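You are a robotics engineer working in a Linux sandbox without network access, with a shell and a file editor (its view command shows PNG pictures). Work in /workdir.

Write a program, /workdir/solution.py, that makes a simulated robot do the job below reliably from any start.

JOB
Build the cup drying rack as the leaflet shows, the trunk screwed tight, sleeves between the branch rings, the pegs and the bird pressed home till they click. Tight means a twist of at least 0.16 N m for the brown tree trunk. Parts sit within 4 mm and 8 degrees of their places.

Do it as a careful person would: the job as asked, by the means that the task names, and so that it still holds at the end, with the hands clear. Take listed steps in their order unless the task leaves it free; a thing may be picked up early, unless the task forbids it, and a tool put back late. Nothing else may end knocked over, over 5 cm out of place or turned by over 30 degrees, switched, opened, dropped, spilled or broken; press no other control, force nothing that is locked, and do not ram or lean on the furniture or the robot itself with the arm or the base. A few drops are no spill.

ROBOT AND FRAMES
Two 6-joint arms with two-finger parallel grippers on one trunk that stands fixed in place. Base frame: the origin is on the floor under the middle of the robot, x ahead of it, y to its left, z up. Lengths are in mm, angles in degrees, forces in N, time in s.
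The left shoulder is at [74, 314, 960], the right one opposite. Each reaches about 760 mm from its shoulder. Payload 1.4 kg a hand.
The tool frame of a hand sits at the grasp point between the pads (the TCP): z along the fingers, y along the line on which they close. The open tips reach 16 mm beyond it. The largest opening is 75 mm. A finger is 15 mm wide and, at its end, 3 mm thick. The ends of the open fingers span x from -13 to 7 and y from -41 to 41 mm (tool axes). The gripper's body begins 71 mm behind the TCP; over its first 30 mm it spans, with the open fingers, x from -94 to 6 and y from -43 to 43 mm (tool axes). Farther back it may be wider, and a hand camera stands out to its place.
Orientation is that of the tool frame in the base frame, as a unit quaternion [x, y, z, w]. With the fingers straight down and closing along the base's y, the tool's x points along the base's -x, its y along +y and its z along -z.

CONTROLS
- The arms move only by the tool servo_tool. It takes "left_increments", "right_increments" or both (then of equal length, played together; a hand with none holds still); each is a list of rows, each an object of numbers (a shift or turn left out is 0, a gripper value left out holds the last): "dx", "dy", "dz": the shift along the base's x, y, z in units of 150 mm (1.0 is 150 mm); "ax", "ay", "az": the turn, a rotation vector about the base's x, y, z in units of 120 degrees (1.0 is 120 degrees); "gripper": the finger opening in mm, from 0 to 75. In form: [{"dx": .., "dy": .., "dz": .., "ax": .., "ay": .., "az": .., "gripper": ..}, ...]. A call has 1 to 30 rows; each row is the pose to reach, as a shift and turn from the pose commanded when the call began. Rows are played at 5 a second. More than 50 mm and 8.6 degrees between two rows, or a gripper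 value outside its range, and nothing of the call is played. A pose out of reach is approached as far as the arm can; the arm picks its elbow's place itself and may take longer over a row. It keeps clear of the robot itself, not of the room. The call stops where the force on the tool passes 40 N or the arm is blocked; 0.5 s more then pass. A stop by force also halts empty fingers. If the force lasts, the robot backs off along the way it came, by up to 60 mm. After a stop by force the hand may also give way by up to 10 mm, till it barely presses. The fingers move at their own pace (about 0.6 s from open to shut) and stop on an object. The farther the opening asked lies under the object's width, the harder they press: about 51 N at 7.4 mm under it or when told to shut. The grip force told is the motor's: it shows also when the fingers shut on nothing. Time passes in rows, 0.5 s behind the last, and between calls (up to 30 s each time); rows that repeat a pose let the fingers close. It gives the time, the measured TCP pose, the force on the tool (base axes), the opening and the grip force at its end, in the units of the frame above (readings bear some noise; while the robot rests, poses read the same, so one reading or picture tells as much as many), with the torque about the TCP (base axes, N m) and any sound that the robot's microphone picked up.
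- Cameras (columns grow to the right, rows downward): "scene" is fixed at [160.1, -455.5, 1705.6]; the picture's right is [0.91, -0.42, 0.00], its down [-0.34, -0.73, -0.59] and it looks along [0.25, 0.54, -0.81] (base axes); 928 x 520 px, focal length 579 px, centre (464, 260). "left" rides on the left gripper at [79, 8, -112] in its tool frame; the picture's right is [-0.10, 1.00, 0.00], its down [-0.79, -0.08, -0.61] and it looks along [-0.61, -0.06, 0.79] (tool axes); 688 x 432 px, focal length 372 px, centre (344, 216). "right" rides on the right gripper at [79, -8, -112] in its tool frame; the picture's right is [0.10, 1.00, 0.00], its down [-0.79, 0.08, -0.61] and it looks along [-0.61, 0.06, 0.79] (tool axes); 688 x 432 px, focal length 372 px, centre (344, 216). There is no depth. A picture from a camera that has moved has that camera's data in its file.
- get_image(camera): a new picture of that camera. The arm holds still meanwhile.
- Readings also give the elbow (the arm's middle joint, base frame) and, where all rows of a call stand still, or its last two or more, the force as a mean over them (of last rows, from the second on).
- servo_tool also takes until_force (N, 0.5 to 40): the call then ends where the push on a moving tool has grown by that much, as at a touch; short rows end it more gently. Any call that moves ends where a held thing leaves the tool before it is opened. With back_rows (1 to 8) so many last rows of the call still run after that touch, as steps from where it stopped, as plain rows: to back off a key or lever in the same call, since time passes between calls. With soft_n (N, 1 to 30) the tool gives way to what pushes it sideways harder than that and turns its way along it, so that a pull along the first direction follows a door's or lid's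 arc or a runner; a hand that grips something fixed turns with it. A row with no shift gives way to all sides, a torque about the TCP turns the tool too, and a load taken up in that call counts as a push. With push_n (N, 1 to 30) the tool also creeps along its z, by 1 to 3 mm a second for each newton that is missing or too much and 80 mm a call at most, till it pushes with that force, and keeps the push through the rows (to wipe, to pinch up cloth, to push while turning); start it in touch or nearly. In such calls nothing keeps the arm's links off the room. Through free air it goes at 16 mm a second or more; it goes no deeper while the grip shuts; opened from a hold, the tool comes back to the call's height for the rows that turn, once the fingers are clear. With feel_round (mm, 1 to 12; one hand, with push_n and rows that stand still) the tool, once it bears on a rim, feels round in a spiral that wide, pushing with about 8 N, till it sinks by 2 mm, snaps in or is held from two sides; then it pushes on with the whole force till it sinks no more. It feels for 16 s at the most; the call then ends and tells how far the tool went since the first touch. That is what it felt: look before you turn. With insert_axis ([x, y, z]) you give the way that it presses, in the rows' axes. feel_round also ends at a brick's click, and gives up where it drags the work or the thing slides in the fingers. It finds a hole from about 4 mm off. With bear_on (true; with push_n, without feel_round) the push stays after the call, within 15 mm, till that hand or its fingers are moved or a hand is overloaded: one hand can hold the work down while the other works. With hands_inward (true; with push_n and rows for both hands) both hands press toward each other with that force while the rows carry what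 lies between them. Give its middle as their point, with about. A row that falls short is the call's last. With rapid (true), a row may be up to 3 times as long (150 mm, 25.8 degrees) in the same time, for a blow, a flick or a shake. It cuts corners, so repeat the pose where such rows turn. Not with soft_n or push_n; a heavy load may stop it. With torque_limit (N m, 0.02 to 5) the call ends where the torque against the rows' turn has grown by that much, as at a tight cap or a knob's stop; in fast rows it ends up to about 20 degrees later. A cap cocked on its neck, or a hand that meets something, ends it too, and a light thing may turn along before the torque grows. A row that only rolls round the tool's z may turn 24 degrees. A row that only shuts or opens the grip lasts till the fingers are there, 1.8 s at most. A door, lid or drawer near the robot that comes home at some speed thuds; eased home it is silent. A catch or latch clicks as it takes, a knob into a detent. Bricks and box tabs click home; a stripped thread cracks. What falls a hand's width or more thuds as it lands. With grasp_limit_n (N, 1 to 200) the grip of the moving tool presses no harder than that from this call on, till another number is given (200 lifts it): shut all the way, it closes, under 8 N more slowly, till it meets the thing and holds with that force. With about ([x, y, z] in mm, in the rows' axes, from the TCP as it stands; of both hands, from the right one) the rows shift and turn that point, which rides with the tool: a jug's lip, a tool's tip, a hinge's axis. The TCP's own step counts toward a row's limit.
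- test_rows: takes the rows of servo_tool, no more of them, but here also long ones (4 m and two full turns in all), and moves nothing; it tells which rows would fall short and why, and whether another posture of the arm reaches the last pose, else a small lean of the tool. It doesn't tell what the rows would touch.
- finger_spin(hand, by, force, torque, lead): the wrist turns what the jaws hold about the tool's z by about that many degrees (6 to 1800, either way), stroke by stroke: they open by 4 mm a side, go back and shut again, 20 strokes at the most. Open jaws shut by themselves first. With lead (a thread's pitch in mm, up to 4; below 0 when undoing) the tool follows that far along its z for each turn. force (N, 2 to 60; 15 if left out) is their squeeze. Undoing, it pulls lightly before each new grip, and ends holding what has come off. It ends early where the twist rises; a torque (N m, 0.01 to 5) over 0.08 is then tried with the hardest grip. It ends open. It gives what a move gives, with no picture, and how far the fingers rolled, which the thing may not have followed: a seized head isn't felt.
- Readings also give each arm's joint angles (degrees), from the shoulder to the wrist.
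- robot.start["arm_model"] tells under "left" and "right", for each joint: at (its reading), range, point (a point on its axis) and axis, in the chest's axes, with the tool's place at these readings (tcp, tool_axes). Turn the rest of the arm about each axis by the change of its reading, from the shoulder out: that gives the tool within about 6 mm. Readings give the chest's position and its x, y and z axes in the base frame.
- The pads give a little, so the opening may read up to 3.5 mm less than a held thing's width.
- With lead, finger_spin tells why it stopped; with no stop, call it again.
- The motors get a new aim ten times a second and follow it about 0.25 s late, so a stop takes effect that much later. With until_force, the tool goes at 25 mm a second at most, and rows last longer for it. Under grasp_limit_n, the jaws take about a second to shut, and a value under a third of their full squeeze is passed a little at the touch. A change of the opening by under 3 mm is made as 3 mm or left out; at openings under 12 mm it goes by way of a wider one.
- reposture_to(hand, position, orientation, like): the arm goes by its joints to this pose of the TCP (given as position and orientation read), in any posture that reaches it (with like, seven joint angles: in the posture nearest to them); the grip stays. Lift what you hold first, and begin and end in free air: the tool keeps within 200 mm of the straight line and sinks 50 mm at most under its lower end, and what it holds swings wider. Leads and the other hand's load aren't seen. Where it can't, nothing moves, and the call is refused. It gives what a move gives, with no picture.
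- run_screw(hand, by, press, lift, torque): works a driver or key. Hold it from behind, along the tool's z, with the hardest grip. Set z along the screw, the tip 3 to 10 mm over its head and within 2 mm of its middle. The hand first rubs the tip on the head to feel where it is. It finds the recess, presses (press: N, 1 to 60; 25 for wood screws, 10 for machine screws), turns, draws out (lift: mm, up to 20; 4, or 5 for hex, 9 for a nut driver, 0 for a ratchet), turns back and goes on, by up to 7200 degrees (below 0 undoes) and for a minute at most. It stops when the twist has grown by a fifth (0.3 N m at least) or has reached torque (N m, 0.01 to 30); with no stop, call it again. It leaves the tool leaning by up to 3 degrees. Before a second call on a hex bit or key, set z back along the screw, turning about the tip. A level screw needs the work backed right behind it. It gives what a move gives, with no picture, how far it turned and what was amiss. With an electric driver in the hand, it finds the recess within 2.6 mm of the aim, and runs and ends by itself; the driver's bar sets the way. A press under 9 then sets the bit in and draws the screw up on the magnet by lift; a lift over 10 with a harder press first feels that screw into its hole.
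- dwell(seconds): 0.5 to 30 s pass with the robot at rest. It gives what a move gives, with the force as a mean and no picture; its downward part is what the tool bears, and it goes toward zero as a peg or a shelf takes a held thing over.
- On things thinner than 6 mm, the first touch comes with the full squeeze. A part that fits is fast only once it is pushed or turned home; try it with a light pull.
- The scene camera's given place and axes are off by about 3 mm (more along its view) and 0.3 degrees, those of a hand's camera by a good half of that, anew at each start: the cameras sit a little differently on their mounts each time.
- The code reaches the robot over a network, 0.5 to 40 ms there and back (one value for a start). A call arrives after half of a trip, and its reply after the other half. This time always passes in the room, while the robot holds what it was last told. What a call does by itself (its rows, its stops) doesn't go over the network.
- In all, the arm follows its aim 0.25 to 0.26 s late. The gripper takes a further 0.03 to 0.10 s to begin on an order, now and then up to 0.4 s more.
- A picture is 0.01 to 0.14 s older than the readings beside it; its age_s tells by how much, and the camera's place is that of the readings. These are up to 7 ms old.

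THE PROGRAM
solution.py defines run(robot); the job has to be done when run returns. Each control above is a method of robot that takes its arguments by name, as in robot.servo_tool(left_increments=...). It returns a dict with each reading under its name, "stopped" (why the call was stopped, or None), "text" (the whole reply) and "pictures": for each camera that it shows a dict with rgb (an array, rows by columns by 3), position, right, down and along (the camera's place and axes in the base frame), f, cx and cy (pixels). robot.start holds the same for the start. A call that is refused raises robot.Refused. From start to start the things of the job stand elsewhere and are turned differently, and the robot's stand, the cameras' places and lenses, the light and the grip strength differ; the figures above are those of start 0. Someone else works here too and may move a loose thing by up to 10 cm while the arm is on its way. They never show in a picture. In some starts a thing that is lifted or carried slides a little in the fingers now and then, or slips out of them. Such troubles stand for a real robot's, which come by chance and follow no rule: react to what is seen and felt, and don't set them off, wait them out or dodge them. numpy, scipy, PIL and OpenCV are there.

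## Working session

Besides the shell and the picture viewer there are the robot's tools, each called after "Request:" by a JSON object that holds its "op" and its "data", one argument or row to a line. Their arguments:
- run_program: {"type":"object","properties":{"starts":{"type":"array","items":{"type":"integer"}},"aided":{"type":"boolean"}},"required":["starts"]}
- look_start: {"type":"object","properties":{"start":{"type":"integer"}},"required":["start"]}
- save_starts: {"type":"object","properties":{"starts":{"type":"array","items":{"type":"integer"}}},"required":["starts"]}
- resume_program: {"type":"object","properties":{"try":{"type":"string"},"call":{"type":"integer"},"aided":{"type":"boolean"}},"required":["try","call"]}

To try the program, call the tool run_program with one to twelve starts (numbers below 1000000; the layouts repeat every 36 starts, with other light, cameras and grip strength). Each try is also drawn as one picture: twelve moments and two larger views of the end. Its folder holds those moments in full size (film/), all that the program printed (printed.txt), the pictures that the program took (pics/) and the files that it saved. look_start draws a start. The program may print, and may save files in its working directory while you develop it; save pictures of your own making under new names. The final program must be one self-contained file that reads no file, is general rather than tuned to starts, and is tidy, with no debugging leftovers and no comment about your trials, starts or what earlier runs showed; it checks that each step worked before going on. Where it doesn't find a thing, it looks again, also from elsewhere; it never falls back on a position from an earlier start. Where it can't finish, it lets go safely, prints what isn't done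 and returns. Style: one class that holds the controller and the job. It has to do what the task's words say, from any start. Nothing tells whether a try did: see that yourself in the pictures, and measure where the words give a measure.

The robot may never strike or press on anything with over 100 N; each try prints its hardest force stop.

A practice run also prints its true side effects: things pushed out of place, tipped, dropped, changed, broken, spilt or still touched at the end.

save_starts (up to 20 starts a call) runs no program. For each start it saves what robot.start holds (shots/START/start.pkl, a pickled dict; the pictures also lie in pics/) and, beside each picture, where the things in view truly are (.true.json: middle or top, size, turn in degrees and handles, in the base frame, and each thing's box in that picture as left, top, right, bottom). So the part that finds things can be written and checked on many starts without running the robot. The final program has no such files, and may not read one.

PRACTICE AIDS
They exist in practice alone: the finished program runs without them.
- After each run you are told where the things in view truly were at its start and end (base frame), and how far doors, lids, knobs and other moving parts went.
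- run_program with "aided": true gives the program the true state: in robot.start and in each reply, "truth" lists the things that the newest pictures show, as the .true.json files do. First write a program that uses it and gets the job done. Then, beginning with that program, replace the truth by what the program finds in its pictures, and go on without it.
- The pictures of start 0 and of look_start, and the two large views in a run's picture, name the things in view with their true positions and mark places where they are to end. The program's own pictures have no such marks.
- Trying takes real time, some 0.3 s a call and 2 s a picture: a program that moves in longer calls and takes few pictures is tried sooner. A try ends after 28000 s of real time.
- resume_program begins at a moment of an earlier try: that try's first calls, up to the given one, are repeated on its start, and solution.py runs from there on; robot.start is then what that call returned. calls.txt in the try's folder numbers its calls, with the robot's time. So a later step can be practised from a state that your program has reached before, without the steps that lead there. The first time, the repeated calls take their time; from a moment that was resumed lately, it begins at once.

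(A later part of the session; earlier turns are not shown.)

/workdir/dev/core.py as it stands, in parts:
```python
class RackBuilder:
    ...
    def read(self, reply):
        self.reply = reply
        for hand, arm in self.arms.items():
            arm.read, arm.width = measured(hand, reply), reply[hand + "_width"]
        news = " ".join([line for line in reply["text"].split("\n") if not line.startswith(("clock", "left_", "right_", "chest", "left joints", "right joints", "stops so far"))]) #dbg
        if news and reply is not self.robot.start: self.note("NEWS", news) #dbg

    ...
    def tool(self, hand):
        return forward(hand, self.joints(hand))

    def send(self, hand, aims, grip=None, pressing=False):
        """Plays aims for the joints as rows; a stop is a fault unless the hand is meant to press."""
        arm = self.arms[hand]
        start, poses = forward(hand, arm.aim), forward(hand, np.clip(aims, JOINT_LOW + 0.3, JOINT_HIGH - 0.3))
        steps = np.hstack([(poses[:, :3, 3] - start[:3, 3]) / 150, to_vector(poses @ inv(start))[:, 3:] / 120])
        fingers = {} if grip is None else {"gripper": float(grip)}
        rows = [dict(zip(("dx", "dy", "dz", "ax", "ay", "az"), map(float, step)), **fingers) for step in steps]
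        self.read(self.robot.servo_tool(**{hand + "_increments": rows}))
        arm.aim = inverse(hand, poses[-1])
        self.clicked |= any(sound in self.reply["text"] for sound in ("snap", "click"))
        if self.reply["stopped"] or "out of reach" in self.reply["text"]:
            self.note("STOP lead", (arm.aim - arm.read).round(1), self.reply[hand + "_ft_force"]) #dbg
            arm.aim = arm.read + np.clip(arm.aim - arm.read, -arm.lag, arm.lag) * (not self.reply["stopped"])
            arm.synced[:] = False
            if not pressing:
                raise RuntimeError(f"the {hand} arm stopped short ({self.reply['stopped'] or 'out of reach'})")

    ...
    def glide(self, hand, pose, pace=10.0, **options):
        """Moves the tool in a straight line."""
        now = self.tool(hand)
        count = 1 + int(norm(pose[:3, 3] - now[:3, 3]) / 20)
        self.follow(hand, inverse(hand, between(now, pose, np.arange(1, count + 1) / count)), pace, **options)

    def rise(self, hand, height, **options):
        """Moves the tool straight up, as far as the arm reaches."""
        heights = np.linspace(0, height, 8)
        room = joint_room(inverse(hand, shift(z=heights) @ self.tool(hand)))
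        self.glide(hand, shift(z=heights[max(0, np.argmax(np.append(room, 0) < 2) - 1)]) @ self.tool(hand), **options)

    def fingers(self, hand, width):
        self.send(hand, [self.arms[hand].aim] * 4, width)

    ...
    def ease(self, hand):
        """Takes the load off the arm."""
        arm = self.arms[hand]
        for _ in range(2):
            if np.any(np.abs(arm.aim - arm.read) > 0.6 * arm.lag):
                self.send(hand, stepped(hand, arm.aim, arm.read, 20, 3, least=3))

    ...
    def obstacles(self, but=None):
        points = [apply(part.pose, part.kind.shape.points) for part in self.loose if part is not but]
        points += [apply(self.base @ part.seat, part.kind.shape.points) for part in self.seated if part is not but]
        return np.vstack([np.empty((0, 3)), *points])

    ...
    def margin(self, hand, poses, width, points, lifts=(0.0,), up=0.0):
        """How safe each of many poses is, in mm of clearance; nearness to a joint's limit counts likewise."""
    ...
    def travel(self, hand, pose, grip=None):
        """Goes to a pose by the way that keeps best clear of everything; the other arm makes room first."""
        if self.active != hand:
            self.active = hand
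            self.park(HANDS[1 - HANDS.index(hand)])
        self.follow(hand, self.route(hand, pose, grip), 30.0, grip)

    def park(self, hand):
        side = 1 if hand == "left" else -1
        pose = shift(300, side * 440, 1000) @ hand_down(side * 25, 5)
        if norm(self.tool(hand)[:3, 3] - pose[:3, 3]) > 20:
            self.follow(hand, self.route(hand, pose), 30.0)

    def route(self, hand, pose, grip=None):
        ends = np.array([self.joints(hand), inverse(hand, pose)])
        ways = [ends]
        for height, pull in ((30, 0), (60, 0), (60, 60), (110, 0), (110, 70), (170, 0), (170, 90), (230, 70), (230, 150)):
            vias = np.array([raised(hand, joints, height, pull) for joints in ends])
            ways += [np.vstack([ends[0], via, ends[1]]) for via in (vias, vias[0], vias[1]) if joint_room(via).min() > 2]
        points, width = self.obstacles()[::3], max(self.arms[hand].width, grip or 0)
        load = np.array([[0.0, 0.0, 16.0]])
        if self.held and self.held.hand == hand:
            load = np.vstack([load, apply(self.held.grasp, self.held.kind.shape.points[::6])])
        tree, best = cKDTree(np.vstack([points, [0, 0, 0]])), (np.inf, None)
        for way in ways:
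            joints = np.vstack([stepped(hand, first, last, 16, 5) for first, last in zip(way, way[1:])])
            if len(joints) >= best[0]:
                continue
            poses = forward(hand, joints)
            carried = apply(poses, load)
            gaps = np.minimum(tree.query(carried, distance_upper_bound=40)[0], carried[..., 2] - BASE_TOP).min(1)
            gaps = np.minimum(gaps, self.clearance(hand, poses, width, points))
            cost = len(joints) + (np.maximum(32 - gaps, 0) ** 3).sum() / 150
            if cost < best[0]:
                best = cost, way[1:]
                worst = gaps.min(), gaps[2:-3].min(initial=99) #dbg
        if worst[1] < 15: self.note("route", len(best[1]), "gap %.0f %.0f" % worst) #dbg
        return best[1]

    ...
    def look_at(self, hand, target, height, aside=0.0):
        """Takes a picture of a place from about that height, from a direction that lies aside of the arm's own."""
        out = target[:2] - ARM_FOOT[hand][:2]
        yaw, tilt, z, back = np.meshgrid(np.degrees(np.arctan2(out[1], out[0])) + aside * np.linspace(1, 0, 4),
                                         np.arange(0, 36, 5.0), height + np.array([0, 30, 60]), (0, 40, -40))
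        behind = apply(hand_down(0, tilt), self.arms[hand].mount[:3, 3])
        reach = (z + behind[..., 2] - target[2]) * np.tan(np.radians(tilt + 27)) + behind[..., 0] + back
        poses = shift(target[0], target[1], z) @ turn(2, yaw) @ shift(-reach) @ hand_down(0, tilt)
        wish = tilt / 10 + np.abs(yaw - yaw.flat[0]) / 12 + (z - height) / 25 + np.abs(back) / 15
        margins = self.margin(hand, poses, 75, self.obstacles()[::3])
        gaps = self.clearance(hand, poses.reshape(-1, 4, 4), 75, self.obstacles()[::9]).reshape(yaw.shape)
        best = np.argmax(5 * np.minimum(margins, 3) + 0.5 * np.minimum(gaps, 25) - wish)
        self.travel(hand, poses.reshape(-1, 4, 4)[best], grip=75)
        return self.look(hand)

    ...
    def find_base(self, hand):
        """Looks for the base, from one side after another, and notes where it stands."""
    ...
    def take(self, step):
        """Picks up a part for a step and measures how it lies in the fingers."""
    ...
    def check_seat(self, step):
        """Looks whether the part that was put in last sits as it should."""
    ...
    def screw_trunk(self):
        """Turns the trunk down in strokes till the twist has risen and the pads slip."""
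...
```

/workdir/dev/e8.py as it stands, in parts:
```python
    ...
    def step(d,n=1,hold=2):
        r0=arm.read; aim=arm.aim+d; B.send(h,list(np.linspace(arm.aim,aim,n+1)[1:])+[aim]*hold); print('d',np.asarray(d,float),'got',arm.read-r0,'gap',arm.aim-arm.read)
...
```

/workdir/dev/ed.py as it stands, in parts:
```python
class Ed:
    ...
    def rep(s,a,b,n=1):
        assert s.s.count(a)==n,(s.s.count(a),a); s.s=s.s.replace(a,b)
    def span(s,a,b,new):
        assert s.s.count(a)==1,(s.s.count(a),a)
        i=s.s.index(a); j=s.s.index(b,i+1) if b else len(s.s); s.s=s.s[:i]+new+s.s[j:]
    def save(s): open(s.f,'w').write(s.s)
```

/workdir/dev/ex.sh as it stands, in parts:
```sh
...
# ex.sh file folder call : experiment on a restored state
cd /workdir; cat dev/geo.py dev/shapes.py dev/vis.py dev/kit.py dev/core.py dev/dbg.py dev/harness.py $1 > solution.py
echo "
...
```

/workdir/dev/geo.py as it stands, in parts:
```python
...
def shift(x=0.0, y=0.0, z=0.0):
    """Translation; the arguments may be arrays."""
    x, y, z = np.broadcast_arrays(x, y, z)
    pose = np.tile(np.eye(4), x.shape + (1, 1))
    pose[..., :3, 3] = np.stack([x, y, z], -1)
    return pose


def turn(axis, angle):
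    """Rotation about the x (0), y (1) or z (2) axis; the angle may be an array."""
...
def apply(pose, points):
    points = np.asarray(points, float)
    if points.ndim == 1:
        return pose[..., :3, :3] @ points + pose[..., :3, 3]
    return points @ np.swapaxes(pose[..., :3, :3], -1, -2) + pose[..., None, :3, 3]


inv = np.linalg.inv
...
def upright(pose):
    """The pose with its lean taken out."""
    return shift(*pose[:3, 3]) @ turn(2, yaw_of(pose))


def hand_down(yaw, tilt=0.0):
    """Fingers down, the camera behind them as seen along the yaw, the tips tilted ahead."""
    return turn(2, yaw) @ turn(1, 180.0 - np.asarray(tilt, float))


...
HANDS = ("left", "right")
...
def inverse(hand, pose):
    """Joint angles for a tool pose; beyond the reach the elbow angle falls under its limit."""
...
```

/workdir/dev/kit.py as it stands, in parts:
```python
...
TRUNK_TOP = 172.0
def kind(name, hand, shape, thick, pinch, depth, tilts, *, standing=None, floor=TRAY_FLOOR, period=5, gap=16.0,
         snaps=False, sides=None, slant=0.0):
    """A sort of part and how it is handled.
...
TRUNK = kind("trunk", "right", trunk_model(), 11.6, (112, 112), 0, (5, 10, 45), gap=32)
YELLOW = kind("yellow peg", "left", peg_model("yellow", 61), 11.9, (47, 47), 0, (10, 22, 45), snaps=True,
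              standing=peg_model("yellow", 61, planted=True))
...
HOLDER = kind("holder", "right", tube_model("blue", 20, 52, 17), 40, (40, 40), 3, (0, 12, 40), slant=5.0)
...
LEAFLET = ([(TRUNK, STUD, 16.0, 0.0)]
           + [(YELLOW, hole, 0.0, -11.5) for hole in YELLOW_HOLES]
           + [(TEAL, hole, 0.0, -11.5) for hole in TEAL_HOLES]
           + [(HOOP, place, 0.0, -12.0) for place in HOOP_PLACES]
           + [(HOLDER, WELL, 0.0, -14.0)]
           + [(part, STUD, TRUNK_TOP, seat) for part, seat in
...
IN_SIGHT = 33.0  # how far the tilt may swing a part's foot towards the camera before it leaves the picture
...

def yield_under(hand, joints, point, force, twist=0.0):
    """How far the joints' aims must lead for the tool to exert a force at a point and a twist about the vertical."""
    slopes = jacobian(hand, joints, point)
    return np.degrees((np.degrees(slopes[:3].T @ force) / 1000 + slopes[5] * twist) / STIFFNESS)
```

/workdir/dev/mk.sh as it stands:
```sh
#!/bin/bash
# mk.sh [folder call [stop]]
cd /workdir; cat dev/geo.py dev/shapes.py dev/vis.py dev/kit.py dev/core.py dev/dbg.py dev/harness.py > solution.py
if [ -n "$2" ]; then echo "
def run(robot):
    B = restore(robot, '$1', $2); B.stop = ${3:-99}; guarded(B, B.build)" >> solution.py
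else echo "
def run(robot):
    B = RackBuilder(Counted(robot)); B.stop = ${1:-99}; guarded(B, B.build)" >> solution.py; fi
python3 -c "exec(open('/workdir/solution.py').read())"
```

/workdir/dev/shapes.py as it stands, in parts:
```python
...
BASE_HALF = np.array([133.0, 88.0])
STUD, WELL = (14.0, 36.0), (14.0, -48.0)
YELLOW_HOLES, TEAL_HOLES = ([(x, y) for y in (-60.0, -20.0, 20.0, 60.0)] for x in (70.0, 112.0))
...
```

```bash
cd /workdir/dev; sed -n 390,760p core.py
```

```text
            if norm(away) < 12 and abs(angle) < 7:
                return
            shifts = np.linspace(0, 1, 2 + int(norm(away) / 15)) if norm(away) > 5 else np.zeros(1)
            turns = np.linspace(0, angle, 2 + int(abs(angle) / 8))[1:] if abs(angle) > 3 else np.zeros(0)
            way = shift(*np.outer(away, shifts)) @ self.base
            self.haul(np.concatenate([way, way[-1] @ turn(2, turns)]))
        raise RuntimeError("the base could not be brought within reach")

    def haul(self, way):
        """Spreads the fingers in the well and slides the base along as much of a way as one grip allows."""
        yaw, tilt = (grid.ravel() for grid in np.meshgrid(np.arange(0, 360, 12.0), (5.0, 15.0, 25.0, 35.0)))
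        holds, points, plans = shift(*WELL, -5) @ hand_down(yaw, tilt) @ shift(z=-10), self.obstacles()[::3], []
        for hand in HANDS:
            margins = np.full((len(way), len(holds)), -1.0)
            margins[0] = self.margin(hand, way[0] @ holds, 32, points, lifts=(0, 40), up=50)
            for k in range(1, len(way)):
                live = margins[k - 1] > 4
                margins[k, live] = np.minimum(margins[k - 1, live], self.margin(hand, way[k] @ holds[live], 32, points, up=40))
            steps = (margins > 4).sum(0)
            worth = steps + np.minimum(margins[steps - 1, np.arange(len(holds))], 12) / 6 - tilt / 30 + (hand == self.active)
            plans.append((worth.max(), hand, holds[worth.argmax()], steps[worth.argmax()]))
        _, hand, hold, steps = max(plans, key=lambda plan: plan[0])
        self.note("haul", hand, steps, "of", len(way), "tilt %.0f" % (180 - lean_of(hold))) #dbg
        if steps < 2:
            raise RuntimeError("the base's well is out of reach")
        self.travel(hand, shift(z=45) @ self.base @ hold, grip=12)
        if not self.see_rack(self.look(hand), play=3) or norm(self.base[:2, 3] - way[0][:2, 3]) > 12:
            return
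        self.glide(hand, shift(z=15) @ self.base @ hold)
        self.glide(hand, self.base @ hold, 5)
        self.fingers(hand, 50)
        if self.arms[hand].width < 40:
            path, drift = [], self.tool(hand) @ inv(way[0] @ hold)
            for before, pose in zip(way, way[1:steps]):
                move = to_vector(inv(before) @ pose)
                move = np.append(pose[:3, 3] - before[:3, 3], 85 * np.radians(move[5]))
                move /= norm(move)
                joints = inverse(hand, shift(z=drift[2, 3] * 0) @ pose @ hold)
                path.append(joints + yield_under(hand, joints, inv(hold)[:3, 3], 3.5 * move[:3] - 2 * Z, 0.33 * move[3]))
            self.follow(hand, path, 14, free=False)
            self.ease(hand)
            self.set_base(self.tool(hand) @ inv(hold))
            self.note("hauled, off by", to_vector(inv(way[steps - 1]) @ self.tool(hand) @ inv(hold)).round(1)) #dbg
        self.fingers(hand, 12)
        self.rise(hand, 45)

    # ------------------------------------------------------------ taking a part

    def seat_margins(self, sort, place, entry, seat, grasps):
        """The margin of each grasp of a part over its place, for the way in and for letting go."""
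        poses = self.base @ shift(*place, max(seat, entry - 30)) @ grasps
        return self.margin(sort.hand, poses, sort.thick + 9, self.obstacles(), lifts=(0, 15, 35), up=entry + 25 - max(seat, entry - 30))

    def plan_grasp(self, part, step):
        """The hand's pose on a part, in the part's frame, that suits both its tray and its place, and its worth."""
        sort = part.kind
        least, best, most = sort.tilts
        tilt, yaw = np.meshgrid(np.arange(least, most + 1, 5.0), np.arange(0, 360, 5.0), indexing="ij")
        pinch = np.clip(IN_SIGHT / np.sin(np.radians(tilt + 0.1)), *sort.pinch)
        grasps = shift(z=pinch) @ hand_down(yaw, tilt) @ shift(z=-sort.depth)
        own = sort.shape.points[norm(sort.shape.points[:, :2], axis=1) > sort.thick / 2 + 4.5]
        if sort.sides:
            fits = np.isin(yaw, sort.sides)
        else:
            fits = hand_distance(sort.hand, sort.thick, apply(inv(grasps), own)).min(-1, initial=9) > 2
        worths = []
        for frame in (part.pose, self.base):
            margins = np.full(yaw.shape, -50.0)
            if frame is part.pose:
                margins[fits] = self.margin(sort.hand, frame @ grasps[fits], sort.thick + sort.gap, self.obstacles(part), lifts=(0, 20, 45), up=45)
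            else:
                margins[fits] = self.seat_margins(*step, grasps[fits])
            strain = np.abs(inverse(sort.hand, frame @ (grasps if frame is part.pose else shift(*step[1], step[2]) @ grasps))[..., 4:]).sum(-1)
            worths.append((np.minimum(margins, 4) + 0.15 * np.minimum(margins, 10) - 0.006 * strain).reshape(len(tilt), -1, sort.period // 5))
        total = worths[0] + worths[1].max(1, keepdims=True) - 0.05 * np.abs(tilt - best).reshape(worths[0].shape)
        return grasps.reshape(-1, 4, 4)[total.argmax()], total.max()

    def take(self, step):
        """Picks up a part for a step and measures how it lies in the fingers."""
        sort = step[0]
        hand, arm = sort.hand, self.arms[sort.hand]
        if not any(part.kind is sort for part in self.loose):
            self.search(sort, self.trays[hand][:3, 3])
        plans = [(*self.plan_grasp(part, step), part) for part in self.loose if part.kind is sort]
        if not plans:
            raise RuntimeError(f"no {sort.name} was found")
        grasp, worth, part = max(plans, key=lambda plan: plan[1])
        self.note("take", sort.name, part.pose[:3, 3].round(), "worth %.1f tilt %.0f" % (worth, 180 - lean_of(grasp)), inverse(hand, part.pose @ grasp).round()) #dbg
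        self.travel(hand, shift(z=40) @ part.pose @ grasp, grip=sort.thick + sort.gap)
        view = self.look(hand)
        found = fit(view, sort.standing, part.pose, spread((4, 4, 1.2), (0.6, 0.6, min(4, sort.period / 30))), draws=3000)
        self.note("  seen %.2f/%d" % (found.share, found.count), to_vector(inv(part.pose) @ found.pose).round(1)); self.show(view, [(sort.standing, found.pose)]) #dbg
        if found.share < 0.65 or found.count < 30:
            self.loose = [other for other in self.loose if other is not part]
            self.search(sort, part.pose[:3, 3])
            raise RuntimeError(f"the {sort.name} was not where it had been")
        part.pose = found.pose
        self.glide(hand, shift(z=12) @ part.pose @ grasp)
        self.glide(hand, part.pose @ grasp, 5)
        tool = self.tool(hand)
        self.fingers(hand, 0)
        self.note("  grip %.1f" % arm.width, "off", to_vector(inv(part.pose @ grasp) @ tool).round(1), "moved", to_vector(inv(tool) @ self.tool(hand))[:3].round(1)) #dbg
        if not sort.thick - 4 < arm.width < sort.thick + 2.5:
            self.fingers(hand, sort.thick + sort.gap)
            self.rise(hand, 45)
            raise RuntimeError(f"the fingers missed the {sort.name}")
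        self.loose = [other for other in self.loose if other is not part]
        self.held = SimpleNamespace(kind=sort, hand=hand, grasp=inv(tool) @ part.pose, origin=part.pose, share=0.0)
        self.held.grasp[1, 3] -= apply(self.held.grasp, grasp[2, 3] * Z)[1]
        self.held.doubt = summed(found.doubt, spread((0.5, 1.5, 0.5), (1.2, 0.5, 1.5), inv(self.held.grasp)))
        self.held.prior, self.held.bias = self.held.grasp, np.zeros(3)
        self.rise(hand, 18, pace=5)
        self.rise(hand, 22)
        self.see_held(self.look(hand))
        self.note("  lifted", self.text2); self.show(self.view, self.items2) #dbg

    def see_held(self, view):
        """Measures anew how the part lies in the fingers; it may have slid between the pads. Gives what it hides."""
        held, shape = self.held, self.held.kind.shape
        if self.arms[held.hand].width < held.kind.thick - 4.5:
            raise RuntimeError(f"the {held.kind.name} slipped out")
        pads, pose = inv(held.prior), view.tool @ held.prior
        found, play = fit(view, shape, pose, held.doubt), spread((1.2, 0.5, 1.2), (0.5, 1.5, 1), pads)
        slid = fit(view, shape, pose, spread((4, 0.7, 4), (0.7, 5, 1), pads), draws=4000)
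        slid = fit(view, shape, slid.pose, play)
        self.text2 = "held %.2f/%d wide %.2f/%d" % (found.share, found.count, slid.share, slid.count) #dbg
        if slid.share > found.share + 0.12 and slid.count > found.count:
            found, held.prior, held.doubt = slid, inv(view.tool) @ slid.pose, play
            self.text2 += " SLID" #dbg
        self.text2 += " by %s sw %.1f" % (to_vector(inv(view.tool @ held.grasp) @ found.pose).round(1), found.swell); self.items2 = [(shape, found.pose)]; self.view = view #dbg
        if found.share > 0.4:
            held.grasp = shift(*held.bias) @ inv(view.tool) @ found.pose
        return paint(view, shape.solids, view.tool @ held.grasp, 3)

    def set_depth(self, above):
        """Moves the held part's estimate along the camera's ray, as it seemed that far above what it rests on."""
        held = self.held
        ray = held.grasp[:3, 3] - self.arms[held.hand].mount[:3, 3]
        fall = -(inv(self.base) @ self.tool(held.hand))[2, :3] @ ray
        change = ray * np.clip(above, -4, 4) / fall
        held.grasp, held.bias = shift(*change) @ held.grasp, held.bias + change

    # ------------------------------------------------------------ putting it in

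    def watch(self, entry, play=1.0):
        """Sees the held part and the rack in one picture; gives the part's pose on the base, or None."""
        view = self.look(self.held.hand)
        load, stack = self.see_held(view), entry == TRUNK_TOP
        sure = self.see_rack(view, load, play, stack) or self.see_rack(view, load, 6, stack)
        pose = inv(self.base) @ view.tool @ self.held.grasp
        self.note("    at", pose[:3, 3].round(1), "lean %.1f" % lean_of(pose), self.text2, self.text); self.show(view, self.items + self.items2) #dbg
        return pose if sure else None

    def landing(self, goal):
        """Where the held part would come down if only the shoulder moved.

        Gives the miss in x, y and yaw, the steps of the wrist that mend it, and the shoulder's step.
        """
        hand, grasp = self.held.hand, self.held.grasp
        pose, slopes = self.tool(hand) @ grasp, jacobian(hand, self.joints(hand), grasp[:3, 3])
        way = np.append(goal[:3, 3] - pose[:3, 3], to_vector(goal @ inv(pose))[5])
        steps = np.linalg.solve(slopes[[0, 1, 2, 5]][:, [1, 3, 4, 5]], way)
        miss = np.append(way[:2] - slopes[:2, 1] * way[2] / slopes[2, 1], way[3])
        return miss, np.append(np.zeros(3), steps[1:]), steps[0]

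    def nudge(self, hand, steps, use):
        """Turns some wrist joints a little. A joint sticks and has play, so it backs off and comes in from one side."""
        arm = self.arms[hand]
        target = arm.read + steps
        arm.rest = np.where(use, target + 0.3 * arm.fine, arm.rest)
        back, final = np.where(use, target - arm.lag - 1.0, arm.rest), np.where(use, target + arm.fine, arm.rest)
        self.send(hand, [*stepped(hand, arm.aim, back, 40, 7), back, final, final])
        arm.fine += 0.3 * np.clip(target - arm.read, -1, 1) * use
        self.trace.append((np.where(use, arm.read - target, np.nan)[3:]).round(1).tolist()) #dbg

    def line_up(self, goal, tolerance):
        """Nudges the wrist till the part would come down on the goal; gives how far it moved the part."""
        hand, moved = self.held.hand, None
        twist = {5: 6.0, 180: 0.7}.get(self.held.kind.period, 2.0)
        self.trace = [] #dbg
        for count in range(9):
            miss, steps, _ = self.landing(goal)
            moved = norm(miss[:2]) if moved is None else moved
            if norm(miss[:2]) < tolerance + 0.04 * count and abs(miss[2]) < twist or count == 8:
                self.note("      lined up in", count, miss.round(1), "from %.1f" % moved, self.trace) #dbg
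                break
            slopes = jacobian(hand, self.joints(hand), self.held.grasp[:3, 3])
            effect = np.abs(steps) * np.hypot(norm(slopes[:2], axis=0) / tolerance, slopes[5] / twist)
            self.nudge(hand, steps, effect >= min(0.6, effect.max()))
        return moved

    def enter(self, step):
        """Brings the held part over its place and lowers it till it has gone in."""
        sort, place, entry, seat = step
        hand, arm = sort.hand, self.arms[sort.hand]
        spins = turn(2, np.arange(0, 360, sort.period))
        margins = self.seat_margins(*step, spins @ inv(self.held.grasp))
        strain = np.abs(inverse(hand, self.base @ shift(*place, entry) @ spins @ inv(self.held.grasp))[:, 4:]).sum(-1)
        worth = np.minimum(margins, 4) + 0.15 * np.minimum(margins, 10) - 0.006 * strain
        spin = spins[worth.argmax()]
        back = turn(2, yaw_of(spin @ inv(self.held.grasp)))
        goal = shift(*place, entry) @ back @ shift(-sort.slant / 2) @ turn(1, sort.slant) @ inv(back) @ spin
        self.note("  enter margin %.1f" % margins[worth.argmax()], inverse(hand, self.base @ goal @ inv(self.held.grasp)).round()) #dbg

        def over(height):
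            return self.base @ shift(z=height) @ goal @ inv(self.held.grasp)

        self.set_base(self.base)
        # From a little behind, the camera sees more of the base.
        behind = apply(turn(2, yaw_of(over(0))), np.outer((40, 20, 0), X))
        firsts = shift(*behind.T) @ over(28)
        load = apply(firsts @ self.held.grasp, sort.shape.points[::4])
        gaps = cKDTree(np.vstack([self.obstacles(), np.zeros(3)])).query(load)[0].min(1)
        gaps = np.minimum(gaps - 5, self.margin(hand, firsts, sort.thick, self.obstacles()))
        self.travel(hand, firsts[np.argmax(np.append(gaps[:-1], 9) > 8) if entry < TRUNK_TOP else -1])
        if self.watch(entry, 3) is None:
            raise RuntimeError("the base was not where it had been")
        for attempt, aside in enumerate([(0, 0)] * 4 + [(1.3, 0), (-1.3, 0), (0, 1.3), (0, -1.3), (2.6, 0), (-2.6, 0)]):
            self.glide(hand, over(15))
            self.glide(hand, over(8), 4)
            aside = shift(*apply(turn(2, yaw_of(self.tool(hand))), (*aside, 0)))
            arm.rest = arm.read + 0.25 * np.clip(arm.aim - arm.read, -arm.lag, arm.lag)
            self.trace = [] #dbg
            self.nudge(hand, self.landing(aside @ self.base @ goal)[1], np.arange(6) > 2)
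            for _ in range(3):
                if self.watch(entry, 1.5) is None:
                    raise RuntimeError("the base was lost from sight")
                if self.line_up(aside @ self.base @ goal, 0.55) < 3:
                    break
            drop = self.landing(aside @ self.base @ goal)[2] + arm.read[1] - arm.rest[1]
            dips = [0, 1.0, *np.linspace(1.2, 2.5 + drop, 6), 2.5 + drop]
            self.send(hand, arm.rest + np.outer(dips, SHOULDER_ONLY))
            self.note("      dropped", (inv(self.base) @ self.tool(hand) @ self.held.grasp)[:3, 3].round(1)) #dbg
            foot, unloaded = self.held.grasp[:3, 3], self.base
            self.press(hand, 3, foot, drag=3 if sort.slant else 0)
            if sort.slant: self.note("      dragged", (inv(self.base) @ self.tool(hand) @ self.held.grasp)[:3, 3].round(1)) #dbg
            for force in (11, 16) if sort.snaps else (4, 6):
                self.press(hand, force, foot)
                pose = self.watch(entry, 3)
                if self.clicked or pose is None or not entry - 5.5 < pose[2, 3] < entry - 2:
                    break
            if self.clicked or pose is not None and pose[2, 3] < entry - 5.5 and norm(pose[:2, 3] - place) < 5:
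                self.note("  IN", sort.name, "attempt", attempt, "bias", (turn(2, yaw_of(self.base) - yaw_of(self.tool(hand)))[:3, :3] @ (pose[:3, 3] - (*place, entry))).round(1)) #dbg
                return shift(*place, entry) @ spin
            self.note("  MISS", sort.name, attempt) #dbg
            if pose is not None:
                self.set_depth(pose[2, 3] - entry)
            self.base, self.base_doubt = unloaded, None
            self.ease(hand)
        raise RuntimeError(f"the {sort.name} would not go in")

    def push_home(self, step, goal):
        """Takes the part, which has gone in, the rest of the way."""
        sort, place, entry, seat = step
        hand, grasp = sort.hand, self.held.grasp
        if sort.snaps:
            for force in (18, 24, 30):
                if not self.clicked:
                    self.press(hand, force, grasp[:3, 3])
                    self.note("    pressed", force, (inv(self.base) @ self.tool(hand) @ grasp)[:3, 3].round(1)) #dbg
        elif entry == TRUNK_TOP:
            levels = np.arange(entry - 12, seat + 0.5, -2.0)
            poses = self.base @ shift(z=levels - entry) @ goal @ inv(grasp)
            clear = self.clearance(hand, poses, sort.thick + 9, self.obstacles()) > 2.5
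            self.ease(hand)
            self.glide(hand, poses[max(0, np.argmin(np.append(clear, False)) - 1)], 6, free=False)
            self.note("    lowered to", (inv(self.base) @ self.tool(hand) @ grasp)[:3, 3].round(1), "want", levels[max(0, np.argmin(np.append(clear, False)) - 1)], self.reply[hand + "_ft_force"]) #dbg
        else:
            self.press(hand, 5, grasp[:3, 3])
        self.ease(hand)

    def let_go(self, step):
        sort, place, entry, seat = step
        hand = sort.hand
        pose = inv(self.base) @ self.tool(hand) @ self.held.grasp
        self.fingers(hand, sort.thick + (sort.gap if sort is TRUNK else 9))
        self.held = None
        self.seated.append(SimpleNamespace(kind=sort, seat=shift(*place, seat) @ turn(2, yaw_of(pose))))

    def check_seat(self, step):
        """Looks whether the part that was put in last sits as it should."""
        sort, place, entry, seat = step
        part = self.seated[-1]
        view = self.look(sort.hand)
        self.seated.pop()
        self.see_rack(view, paint(view, sort.standing.solids, self.base @ part.seat, 8), 2, stack=entry == TRUNK_TOP)
        self.seated.append(part)
        found = fit(view, sort.standing, self.base @ part.seat, spread((0.5, 0.5, 3), (1, 1, min(4, sort.period / 20))), draws=3000)
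        pose = inv(self.base) @ found.pose
        self.note("  CHECK", sort.name, "%.2f/%d" % (found.share, found.count), (pose[:3, 3] - (*place, seat)).round(1), "lean %.1f yaw %.1f" % (lean_of(pose), wrap(yaw_of(pose), sort.period)), "click", self.clicked, self.text); self.show(view, self.items + [(sort.standing, found.pose)]) #dbg
        part.seat = shift(*place, seat) @ turn(2, yaw_of(pose))

    def screw_trunk(self):
        """Turns the trunk down in strokes till the twist has risen and the pads slip."""
        hand, arm, trunk = TRUNK.hand, self.arms[TRUNK.hand], self.seated[0]
        tilt, yaw = np.meshgrid((25.0, 30.0, 35.0, 40.0), np.arange(170, -100, -6.0), indexing="ij")
        holds = shift(z=125) @ hand_down(yaw, tilt)
        margins = self.margin(hand, shift(*apply(self.base, (*STUD, 3))) @ holds, 45, self.obstacles(trunk))
        worst = np.lib.stride_tricks.sliding_window_view(margins, 21, axis=1).min(-1)
        row, first = np.unravel_index(np.argmax(np.minimum(worst, 14) - tilt[:, :1] / 5), worst.shape)
        holds = holds[row, first:first + 21][margins[row, first:first + 21] > 2]
        self.note("screw", tilt[row, 0], yaw[row, first], len(holds), worst[row, first]) #dbg

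        def stroke(order, sink=0.0, **options):
            place = shift(*(self.base @ trunk.seat)[:3, 3] - sink * Z)
            self.follow(hand, inverse(hand, place @ holds[order]), 25, **options)
            return self.reply[hand + "_moment"][2]

        trunk.seat = shift(*STUD, 6)
        ahead, back, tight = np.arange(len(holds)), np.arange(len(holds))[::-1], 0
        now = np.argmin(np.abs(wrap(yaw_of(holds) - yaw_of(self.tool(hand)))))
        stroke(ahead[now:])
        stroke(back)
        idle = stroke(ahead)
        for _ in range(40):
            stroke(back, grip=45, wait=3)
            view = self.look(hand)
            self.see_rack(view, play=4)
            found = fit(view, TRUNK.shape, self.base @ trunk.seat, spread((2, 2, 1), (0.3, 0.3, 0)))
            pose = inv(self.base) @ found.pose
            if found.share < 0.5:
                raise RuntimeError("the trunk is not on its stud")
            trunk.seat = shift(*STUD, np.clip(pose[2, 3], 0, 7))
            if norm(pose[:2, 3] - STUD) > 2.5:
                self.base = self.base @ shift(*(pose[:2, 3] - STUD))
            self.show(view, self.items + [(TRUNK.shape, found.pose)]) if _ % 6 == 0 else 0 #dbg
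            if tight >= 2:
                trunk.seat = shift(*STUD, 0)
                return
            twist = stroke(ahead, 1.2, grip=0, wait=4, free=False) - idle
            self.note("  stroke %.2f" % found.share, pose[:3, 3].round(1), "twist %.2f w %.1f" % (twist, arm.width), self.text) #dbg
            tight = tight + 1 if twist > 0.18 and pose[2, 3] < 3 else 0
        raise RuntimeError("the trunk did not come tight")

    def install(self, step):
        sort = step[0]
        self.take(step)
        self.clicked = False
        goal = self.enter(step)
        self.push_home(step, goal)
        self.let_go(step)
        if sort is TRUNK:
            self.screw_trunk()
            self.glide(sort.hand, self.tool(sort.hand) @ shift(z=-45))
            self.rise(sort.hand, 30)
            self.find_base(sort.hand)
        else:
            self.rise(sort.hand, 32 if step[2] < TRUNK_TOP else 45)
            self.check_seat(step)

    # ------------------------------------------------------------ the job

    def prepare(self):
        self.calibrate()
        for hand in ("right", "left"):
            self.survey(hand)
        self.far = max(tray[0, 3] for tray in self.trays.values()) + 165
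        self.note("FOUND", len(self.loose), [(p.kind.name[:3], *p.pose[:2, 3].round().astype(int).tolist(), round(float(p.worth), 2)) for p in self.loose]); self.checkpoint("surveyed") #dbg
        self.bring_base()

    def build(self):
        if not self.trays:
            self.prepare()
        while len(self.seated) < min(len(LEAFLET), self.stop):
            self.checkpoint("step %d" % len(self.seated)) #dbg
            if len(self.seated) in self.skip: self.seated.append(SimpleNamespace(kind=YELLOW, seat=self.seated[1].seat)); continue #dbg
            self.install(LEAFLET[len(self.seated)])
        self.checkpoint("end") #dbg
        for hand in HANDS:
            self.park(hand)
```

```bash
cd /workdir/dev; cat dbg.py harness.py M.py ed.py lay.py; cat ../montage.py; ls ../start0/pics ../shots | head -60
```

```text
np.set_printoptions(precision=2, suppress=True, linewidth=200)
def overlay(view, items, scale=2, crop=None, hidden=None):
    im = cv2.resize(np.clip(view.rgb, 0, 255).astype('u1')[:, :, ::-1], None, fx=scale, fy=scale, interpolation=cv2.INTER_CUBIC).copy()
    allp = []
    for shape, pose in items:
        P, N = outline(view, shape, pose, view.hidden if hidden is None else hidden)
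        if not len(P): continue
        f = project(view, apply(pose, P)); allp.append(f)
        o, w = find_edges(view, f, N, 3, shape.colour, 3)
        ok = (w * (abs(o) < 1.2)).max(1) > .3
        for u, k in zip((f + .5) * scale, ok):
            cv2.circle(im, (int(u[0]), int(u[1])), 1 if scale > 2 else 0, (255, 0, 255) if k else (0, 0, 255), -1)
    if crop and allp:
        c = (np.vstack(allp).min(0) + np.vstack(allp).max(0)) / 2 * scale
        im = cv2.getRectSubPix(im, crop, (float(int(c[0])), float(int(c[1]))))
    return im
def tile(ims, cols, name='/workdir/z.png'):
    ims = list(ims)
    while len(ims) % cols: ims.append(np.zeros_like(ims[0]))
    cv2.imwrite(name, np.vstack([np.hstack(ims[i:i + cols]) for i in range(0, len(ims), cols)]))


import pickle, os, glob, time, traceback, io
class Counted:
    def __init__(self, robot, n=0):
        self._r, self.n, self.start, self.Refused = robot, n, robot.start, robot.Refused
    def __getattr__(self, name):
        f = getattr(self._r, name)
        def call(*a, **k):
            self.n += 1
            return f(*a, **k)
        return call
ALLK = {s[0].name: s[0] for s in LEAFLET}
class P_(pickle.Pickler):
    def persistent_id(self, o): return o.name if isinstance(o, SimpleNamespace) and hasattr(o, 'pinch') and hasattr(o, 'tilts') else None
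class U_(pickle.Unpickler):
    def persistent_load(self, n): return ALLK[n]
T0 = time.time(); LOGF = []; META = []
def _note(self, *a):
    if not LOGF: LOGF.append(open('log.txt', 'w'))
    print('%4d' % self.robot.n, *a, file=LOGF[0], flush=True)
def _keep(self, v):
    v.n = self.robot.n; META.append({**{k: x for k, x in vars(v).items() if k not in ('rgb', 'hidden')}, 'width': self.arms[v.hand].width, 'base': self.base, 'grasp': self.held and self.held.grasp, 'kind': self.held and self.held.kind.name, 'seated': [(p.kind.name, p.seat) for p in self.seated]})
    pickle.dump(META, open('meta.pkl', 'wb'))
def _show(self, v, items):
    cv2.imwrite('o%04d.jpg' % v.n, overlay(v, items, 1))
def _checkpoint(self, tag):
    d = {k: v for k, v in self.__dict__.items() if k not in ('robot', 'reply', 'view', 'items', 'items2')}
    P_(open(f'state_{self.robot.n}.pkl', 'wb')).dump(d); self.note('CHECKPOINT', tag, 't=%.0f' % (time.time() - T0))
RackBuilder.note, RackBuilder.keep, RackBuilder.show, RackBuilder.checkpoint, RackBuilder.stop = _note, _keep, _show, _checkpoint, 99
RackBuilder.skip = ()
def restore(robot, folder, n):
    B = RackBuilder.__new__(RackBuilder); B.__dict__.update(U_(open(f'/workdir/runs/{folder}/state_{n}.pkl', 'rb')).load())
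    B.robot = Counted(robot, n); B.read(robot.start); return B
def guarded(B, f):
    try: f()
    except Exception as e:
        B.note('CRASH', traceback.format_exc()[-900:]); print('CRASH', B.robot.n, repr(e))
    print('seated', len(B.seated), 'calls', B.robot.n, 'real %.0f' % (time.time() - T0))
import pickle,glob,time,sys,json
exec(''.join(open(f'/workdir/dev/{n}.py').read() for n in ('geo','shapes','vis','kit','dbg')))
ALLK = {s[0].name: s[0] for s in LEAFLET}
def mviews(folder):
    M=pickle.load(open(f'/workdir/runs/{folder}/meta.pkl','rb'))
    files=sorted(f for f in glob.glob(f'/workdir/runs/{folder}/pics/*.png') if not os.path.basename(f).startswith('000'))
    files=files[-len(M):]
    out={}
    for m,f in zip(M,files):
        v=SimpleNamespace(**m); v.file=f; out[v.n]=v
    return out
import os
def ld(v):
    v.raw=cv2.imread(v.file)[:,:,::-1]
    v.rgb=cv2.GaussianBlur(v.raw.astype('f4'),(0,0),0.7); v.hidden=np.zeros(v.rgb.shape[:2],'u1'); v.hidden=paint(v,hand_solids(v.width),v.tool,5); return v
def bgr(v,s=1): return cv2.resize(np.clip(v.rgb,0,255).astype('u1')[:,:,::-1],None,fx=s,fy=s,interpolation=cv2.INTER_AREA)
class Ed:
    def __init__(s,f): s.f='/workdir/dev/'+f; s.s=open(s.f).read()
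    def rep(s,a,b,n=1):
        assert s.s.count(a)==n,(s.s.count(a),a); s.s=s.s.replace(a,b)
    def span(s,a,b,new):
        assert s.s.count(a)==1,(s.s.count(a),a)
        i=s.s.index(a); j=s.s.index(b,i+1) if b else len(s.s); s.s=s.s[:i]+new+s.s[j:]
    def save(s): open(s.f,'w').write(s.s)
import json,glob,numpy as np
def layout(n):
    th=[]
    for f in glob.glob(f'/workdir/shots/{n}/pics/*.true.json'):
        for t in json.load(open(f))['things']:
            if not any(t['name']==u['name'] and t['centre']==u['centre'] for u in th): th.append(t)
    return th
if __name__=='__main__':
  for n in range(36):
    th=layout(n); g=lambda s:[t for t in th if s in t['name']]
    f=lambda s:' '.join('%d,%d/%d'%(*t['centre'][:2],t['yaw']) for t in g(s)[:1]) or '-'
    hp=g('hoop'); 
    print(n,'base',f('base'),'| hoops',len(hp),np.mean([t['centre'][:2] for t in hp],0).round() if hp else '',hp[0]['yaw'] if hp else '','| holder',f('holder'),'| bird',f('bird'),'| trunk',f('tree'),'| green',f('green branch'))
import sys, pickle, numpy as np, cv2
ims=[]
for s in map(int,sys.argv[2:]):
    d=pickle.load(open(f'shots/{s}/start.pkl','rb'))
    im=cv2.cvtColor(d['pictures']['scene']['rgb'],cv2.COLOR_RGB2BGR).copy()
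    im=cv2.resize(im,(928,520))
    cv2.putText(im,str(s),(10,40),0,1.3,(0,0,255),3); ims.append(im)
rows=[np.hstack(ims[i:i+2]) for i in range(0,len(ims),2)]
cv2.imwrite(sys.argv[1],np.vstack(rows))
../shots:
0
1
10
11
12
13
14
15
16
17
18
19
2
20
21
22
23
24
25
26
27
28
29
3
30
31
32
33
34
35
4
5
6
7
8
9

../start0/pics:
000_left.json
000_left.png
000_right.json
000_right.png
000_scene.json
000_scene.png
```

View /workdir/start0/pics/000_scene.png

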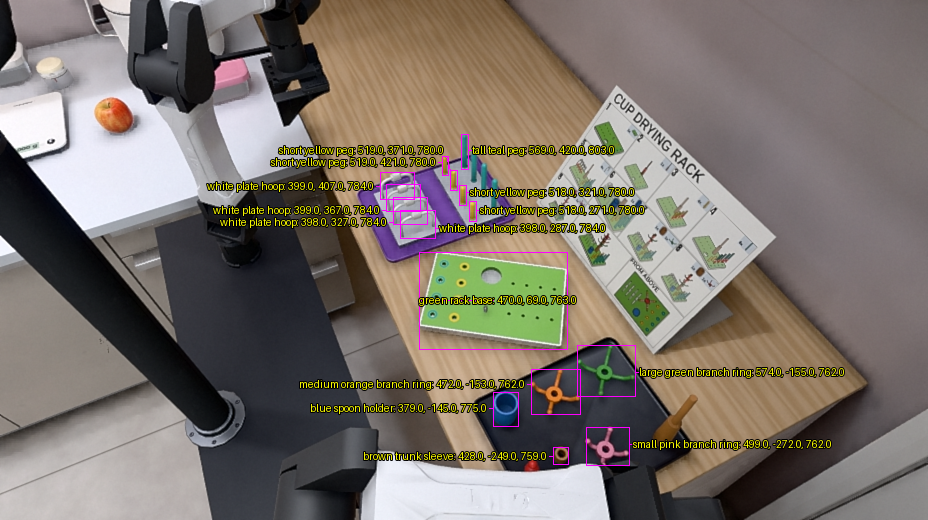

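```bash
cd /workdir/dev; cat > /tmp/e.py <<'EOF'
exec(open('/workdir/dev/ed.py').read())
e=Ed('kit.py'); e.rep('(HOLDER, WELL, 0.0, -14.0)','(HOLDER, WELL, 0.0, -12.0)'); e.save()
e=Ed('shapes.py'); e.rep('STUD, WELL = (14.0, 36.0), (14.0, -48.0)','STUD, WELL, CLEARING = (14.0, 36.0), (14.0, -48.0), (-45.0, 0.0)'); e.save()
e=Ed('core.py')
e.rep('''        self.travel(hand, poses.reshape(-1, 4, 4)[best], grip=75)
''','''        self.travel(hand, poses.reshape(-1, 4, 4)[best], grip=None if self.holds(hand) else 75)
''')
e.rep('''    def send(self, hand, aims''','''    def holds(self, hand):
        return self.held is not None and self.held.hand == hand

    def send(self, hand, aims''')
e.rep("        if self.held and self.held.hand == hand:\n","        if self.holds(hand):\n")
e.rep('''        total = worths[0] + worths[1].max(1, keepdims=True) - 0.05 * np.abs(tilt - best).reshape(worths[0].shape)
''','''        wish = 0.05 * np.abs(tilt - best) + 1.5 * out_of_sight(grasps)
        total = worths[0] + worths[1].max(1, keepdims=True) - wish.reshape(worths[0].shape)
''')
e.rep('''    def see_held(self, view):''','''    def set_down(self, place):
        """Stands the held part on a level place and lets go of it."""
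        held, hand = self.held, self.held.hand
        rests = shift(*place) @ turn(2, np.arange(0, 360, 10.0))
        worth = self.margin(hand, rests @ inv(held.grasp), held.kind.thick + held.kind.gap, self.obstacles(), (0, 30), 30)
        strain = np.abs(inverse(hand, rests @ inv(held.grasp))[:, 4:]).sum(-1)
        pose = rests[np.argmax(np.minimum(worth, 12) - 0.03 * strain)] @ inv(held.grasp)
        self.travel(hand, shift(z=25) @ pose)
        self.glide(hand, shift(z=8) @ pose)
        self.glide(hand, shift(z=-4) @ pose, 3, free=False)
        self.ease(hand)
        rest = upright(self.tool(hand) @ held.grasp)
        self.note("  set down", rest[:3, 3].round(1), place) #dbg
        rest[2, 3] = place[2]
        self.fingers(hand, held.kind.thick + held.kind.gap)
        self.held = None
        self.loose.append(SimpleNamespace(kind=held.kind, pose=rest, worth=0.5))

    def see_held(self, view):''')
e.rep('''        sort = step[0]
        self.take(step)
        self.clicked = False
''','''        sort = step[0]
        if self.held is None:
            self.take(step)
        if sort is TRUNK and out_of_sight(inv(self.held.grasp), 4):
            self.set_down(apply(self.base, (*CLEARING, 0)))
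            self.take(step)
        self.clicked = False
''')
e.span('''        if sort is TRUNK:
            self.screw_trunk()''','''    # ------------------------------------------------------------ the job''','''        if sort is TRUNK:
            self.persist(self.screw_trunk)
            self.glide(sort.hand, self.tool(sort.hand) @ shift(z=-45))
            self.rise(sort.hand, 30)
            self.find_base(sort.hand)
        else:
            self.rise(sort.hand, 32 if step[2] < TRUNK_TOP else 45)
            self.check_seat(step)

''')
e.span('''    def prepare(self):''',None,'''    def persist(self, action, *arguments):
        """Does something; after a trouble it gets clear, takes its bearings anew and tries again."""
        for count in range(5):
            try:
                if count:
                    self.recover()
                return action(*arguments)
            except (RuntimeError, self.robot.Refused) as trouble:
                self.note("TROUBLE", trouble); self.checkpoint("trouble") #dbg
                if count == 4 or count == 2 and "found" in str(trouble):
                    raise

    def recover(self):
        hand = self.active
        self.ease(hand)
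        if self.held and self.arms[hand].width < self.held.kind.thick - 4.5:
            self.held = None
        self.rise(hand, 40)
        if self.trays:
            self.find_base(hand)

    def prepare(self):
        self.persist(self.calibrate)
        for hand in ("right", "left"):
            self.persist(self.survey, hand)
        self.far = max(tray[0, 3] for tray in self.trays.values()) + 165
        self.note("FOUND", len(self.loose), [(p.kind.name[:3], *p.pose[:2, 3].round().astype(int).tolist(), round(float(p.worth), 2)) for p in self.loose]); self.checkpoint("surveyed") #dbg
        self.persist(self.bring_base)

    def build(self):
        if not self.trays:
            self.prepare()
        while len(self.seated) < min(len(LEAFLET), self.stop):
            self.checkpoint("step %d" % len(self.seated)) #dbg
            if len(self.seated) in self.skip: self.seated.append(SimpleNamespace(kind=YELLOW, seat=self.seated[1].seat)); continue #dbg
            count = len(self.seated) #dbg
            try:
                self.persist(self.install, LEAFLET[len(self.seated)])
            except (RuntimeError, self.robot.Refused) as trouble:
                print("GAVE UP", len(self.seated), trouble); self.note("GAVE UP", len(self.seated)) #dbg
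                if self.held:
                    self.set_down(self.held.origin[:3, 3] + 8 * Z)
                    self.loose.pop()
                    self.rise(self.active, 45)
                if count == 0: break #dbg
                if count == len(self.seated): self.seated.append(SimpleNamespace(kind=LEAFLET[count][0], seat=shift(0, 0, -400))) #dbg
        self.checkpoint("end") #dbg
        for hand in HANDS:
            self.park(hand)
''')
e.save()
e=Ed('kit.py')
e.rep('''def yield_under(''','''def out_of_sight(grasp, allowance=0.0):
    """Whether a part's foot leaves the hand camera's picture, given the hand's pose in the part's frame."""
    return inv(grasp)[..., 0, 3] * -1 > IN_SIGHT + 1 + allowance


def yield_under(''')
e.save()
EOF
python3 /tmp/e.py; cd /workdir; cat > /tmp/t.py <<'EOF'
exec(open('/workdir/dev/M.py').read())
for t in (5,15,20,30):
    g=shift(z=112)@hand_down(30,t); print(t,inv(g)[:3,3])
EOF
python3 /tmp/t.py
```

```text
5 [  9.76   0.   111.57]
15 [ 28.99   0.   108.18]
20 [ 38.31  -0.   105.25]
30 [56.   -0.   96.99]
```

```bash
cd /workdir/dev; sed -i 's/return inv(grasp)\[..., 0, 3\] \* -1 > IN_SIGHT/return inv(grasp)[..., 0, 3] > IN_SIGHT/' kit.py; ./mk.sh
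```

```text
(no output)
```

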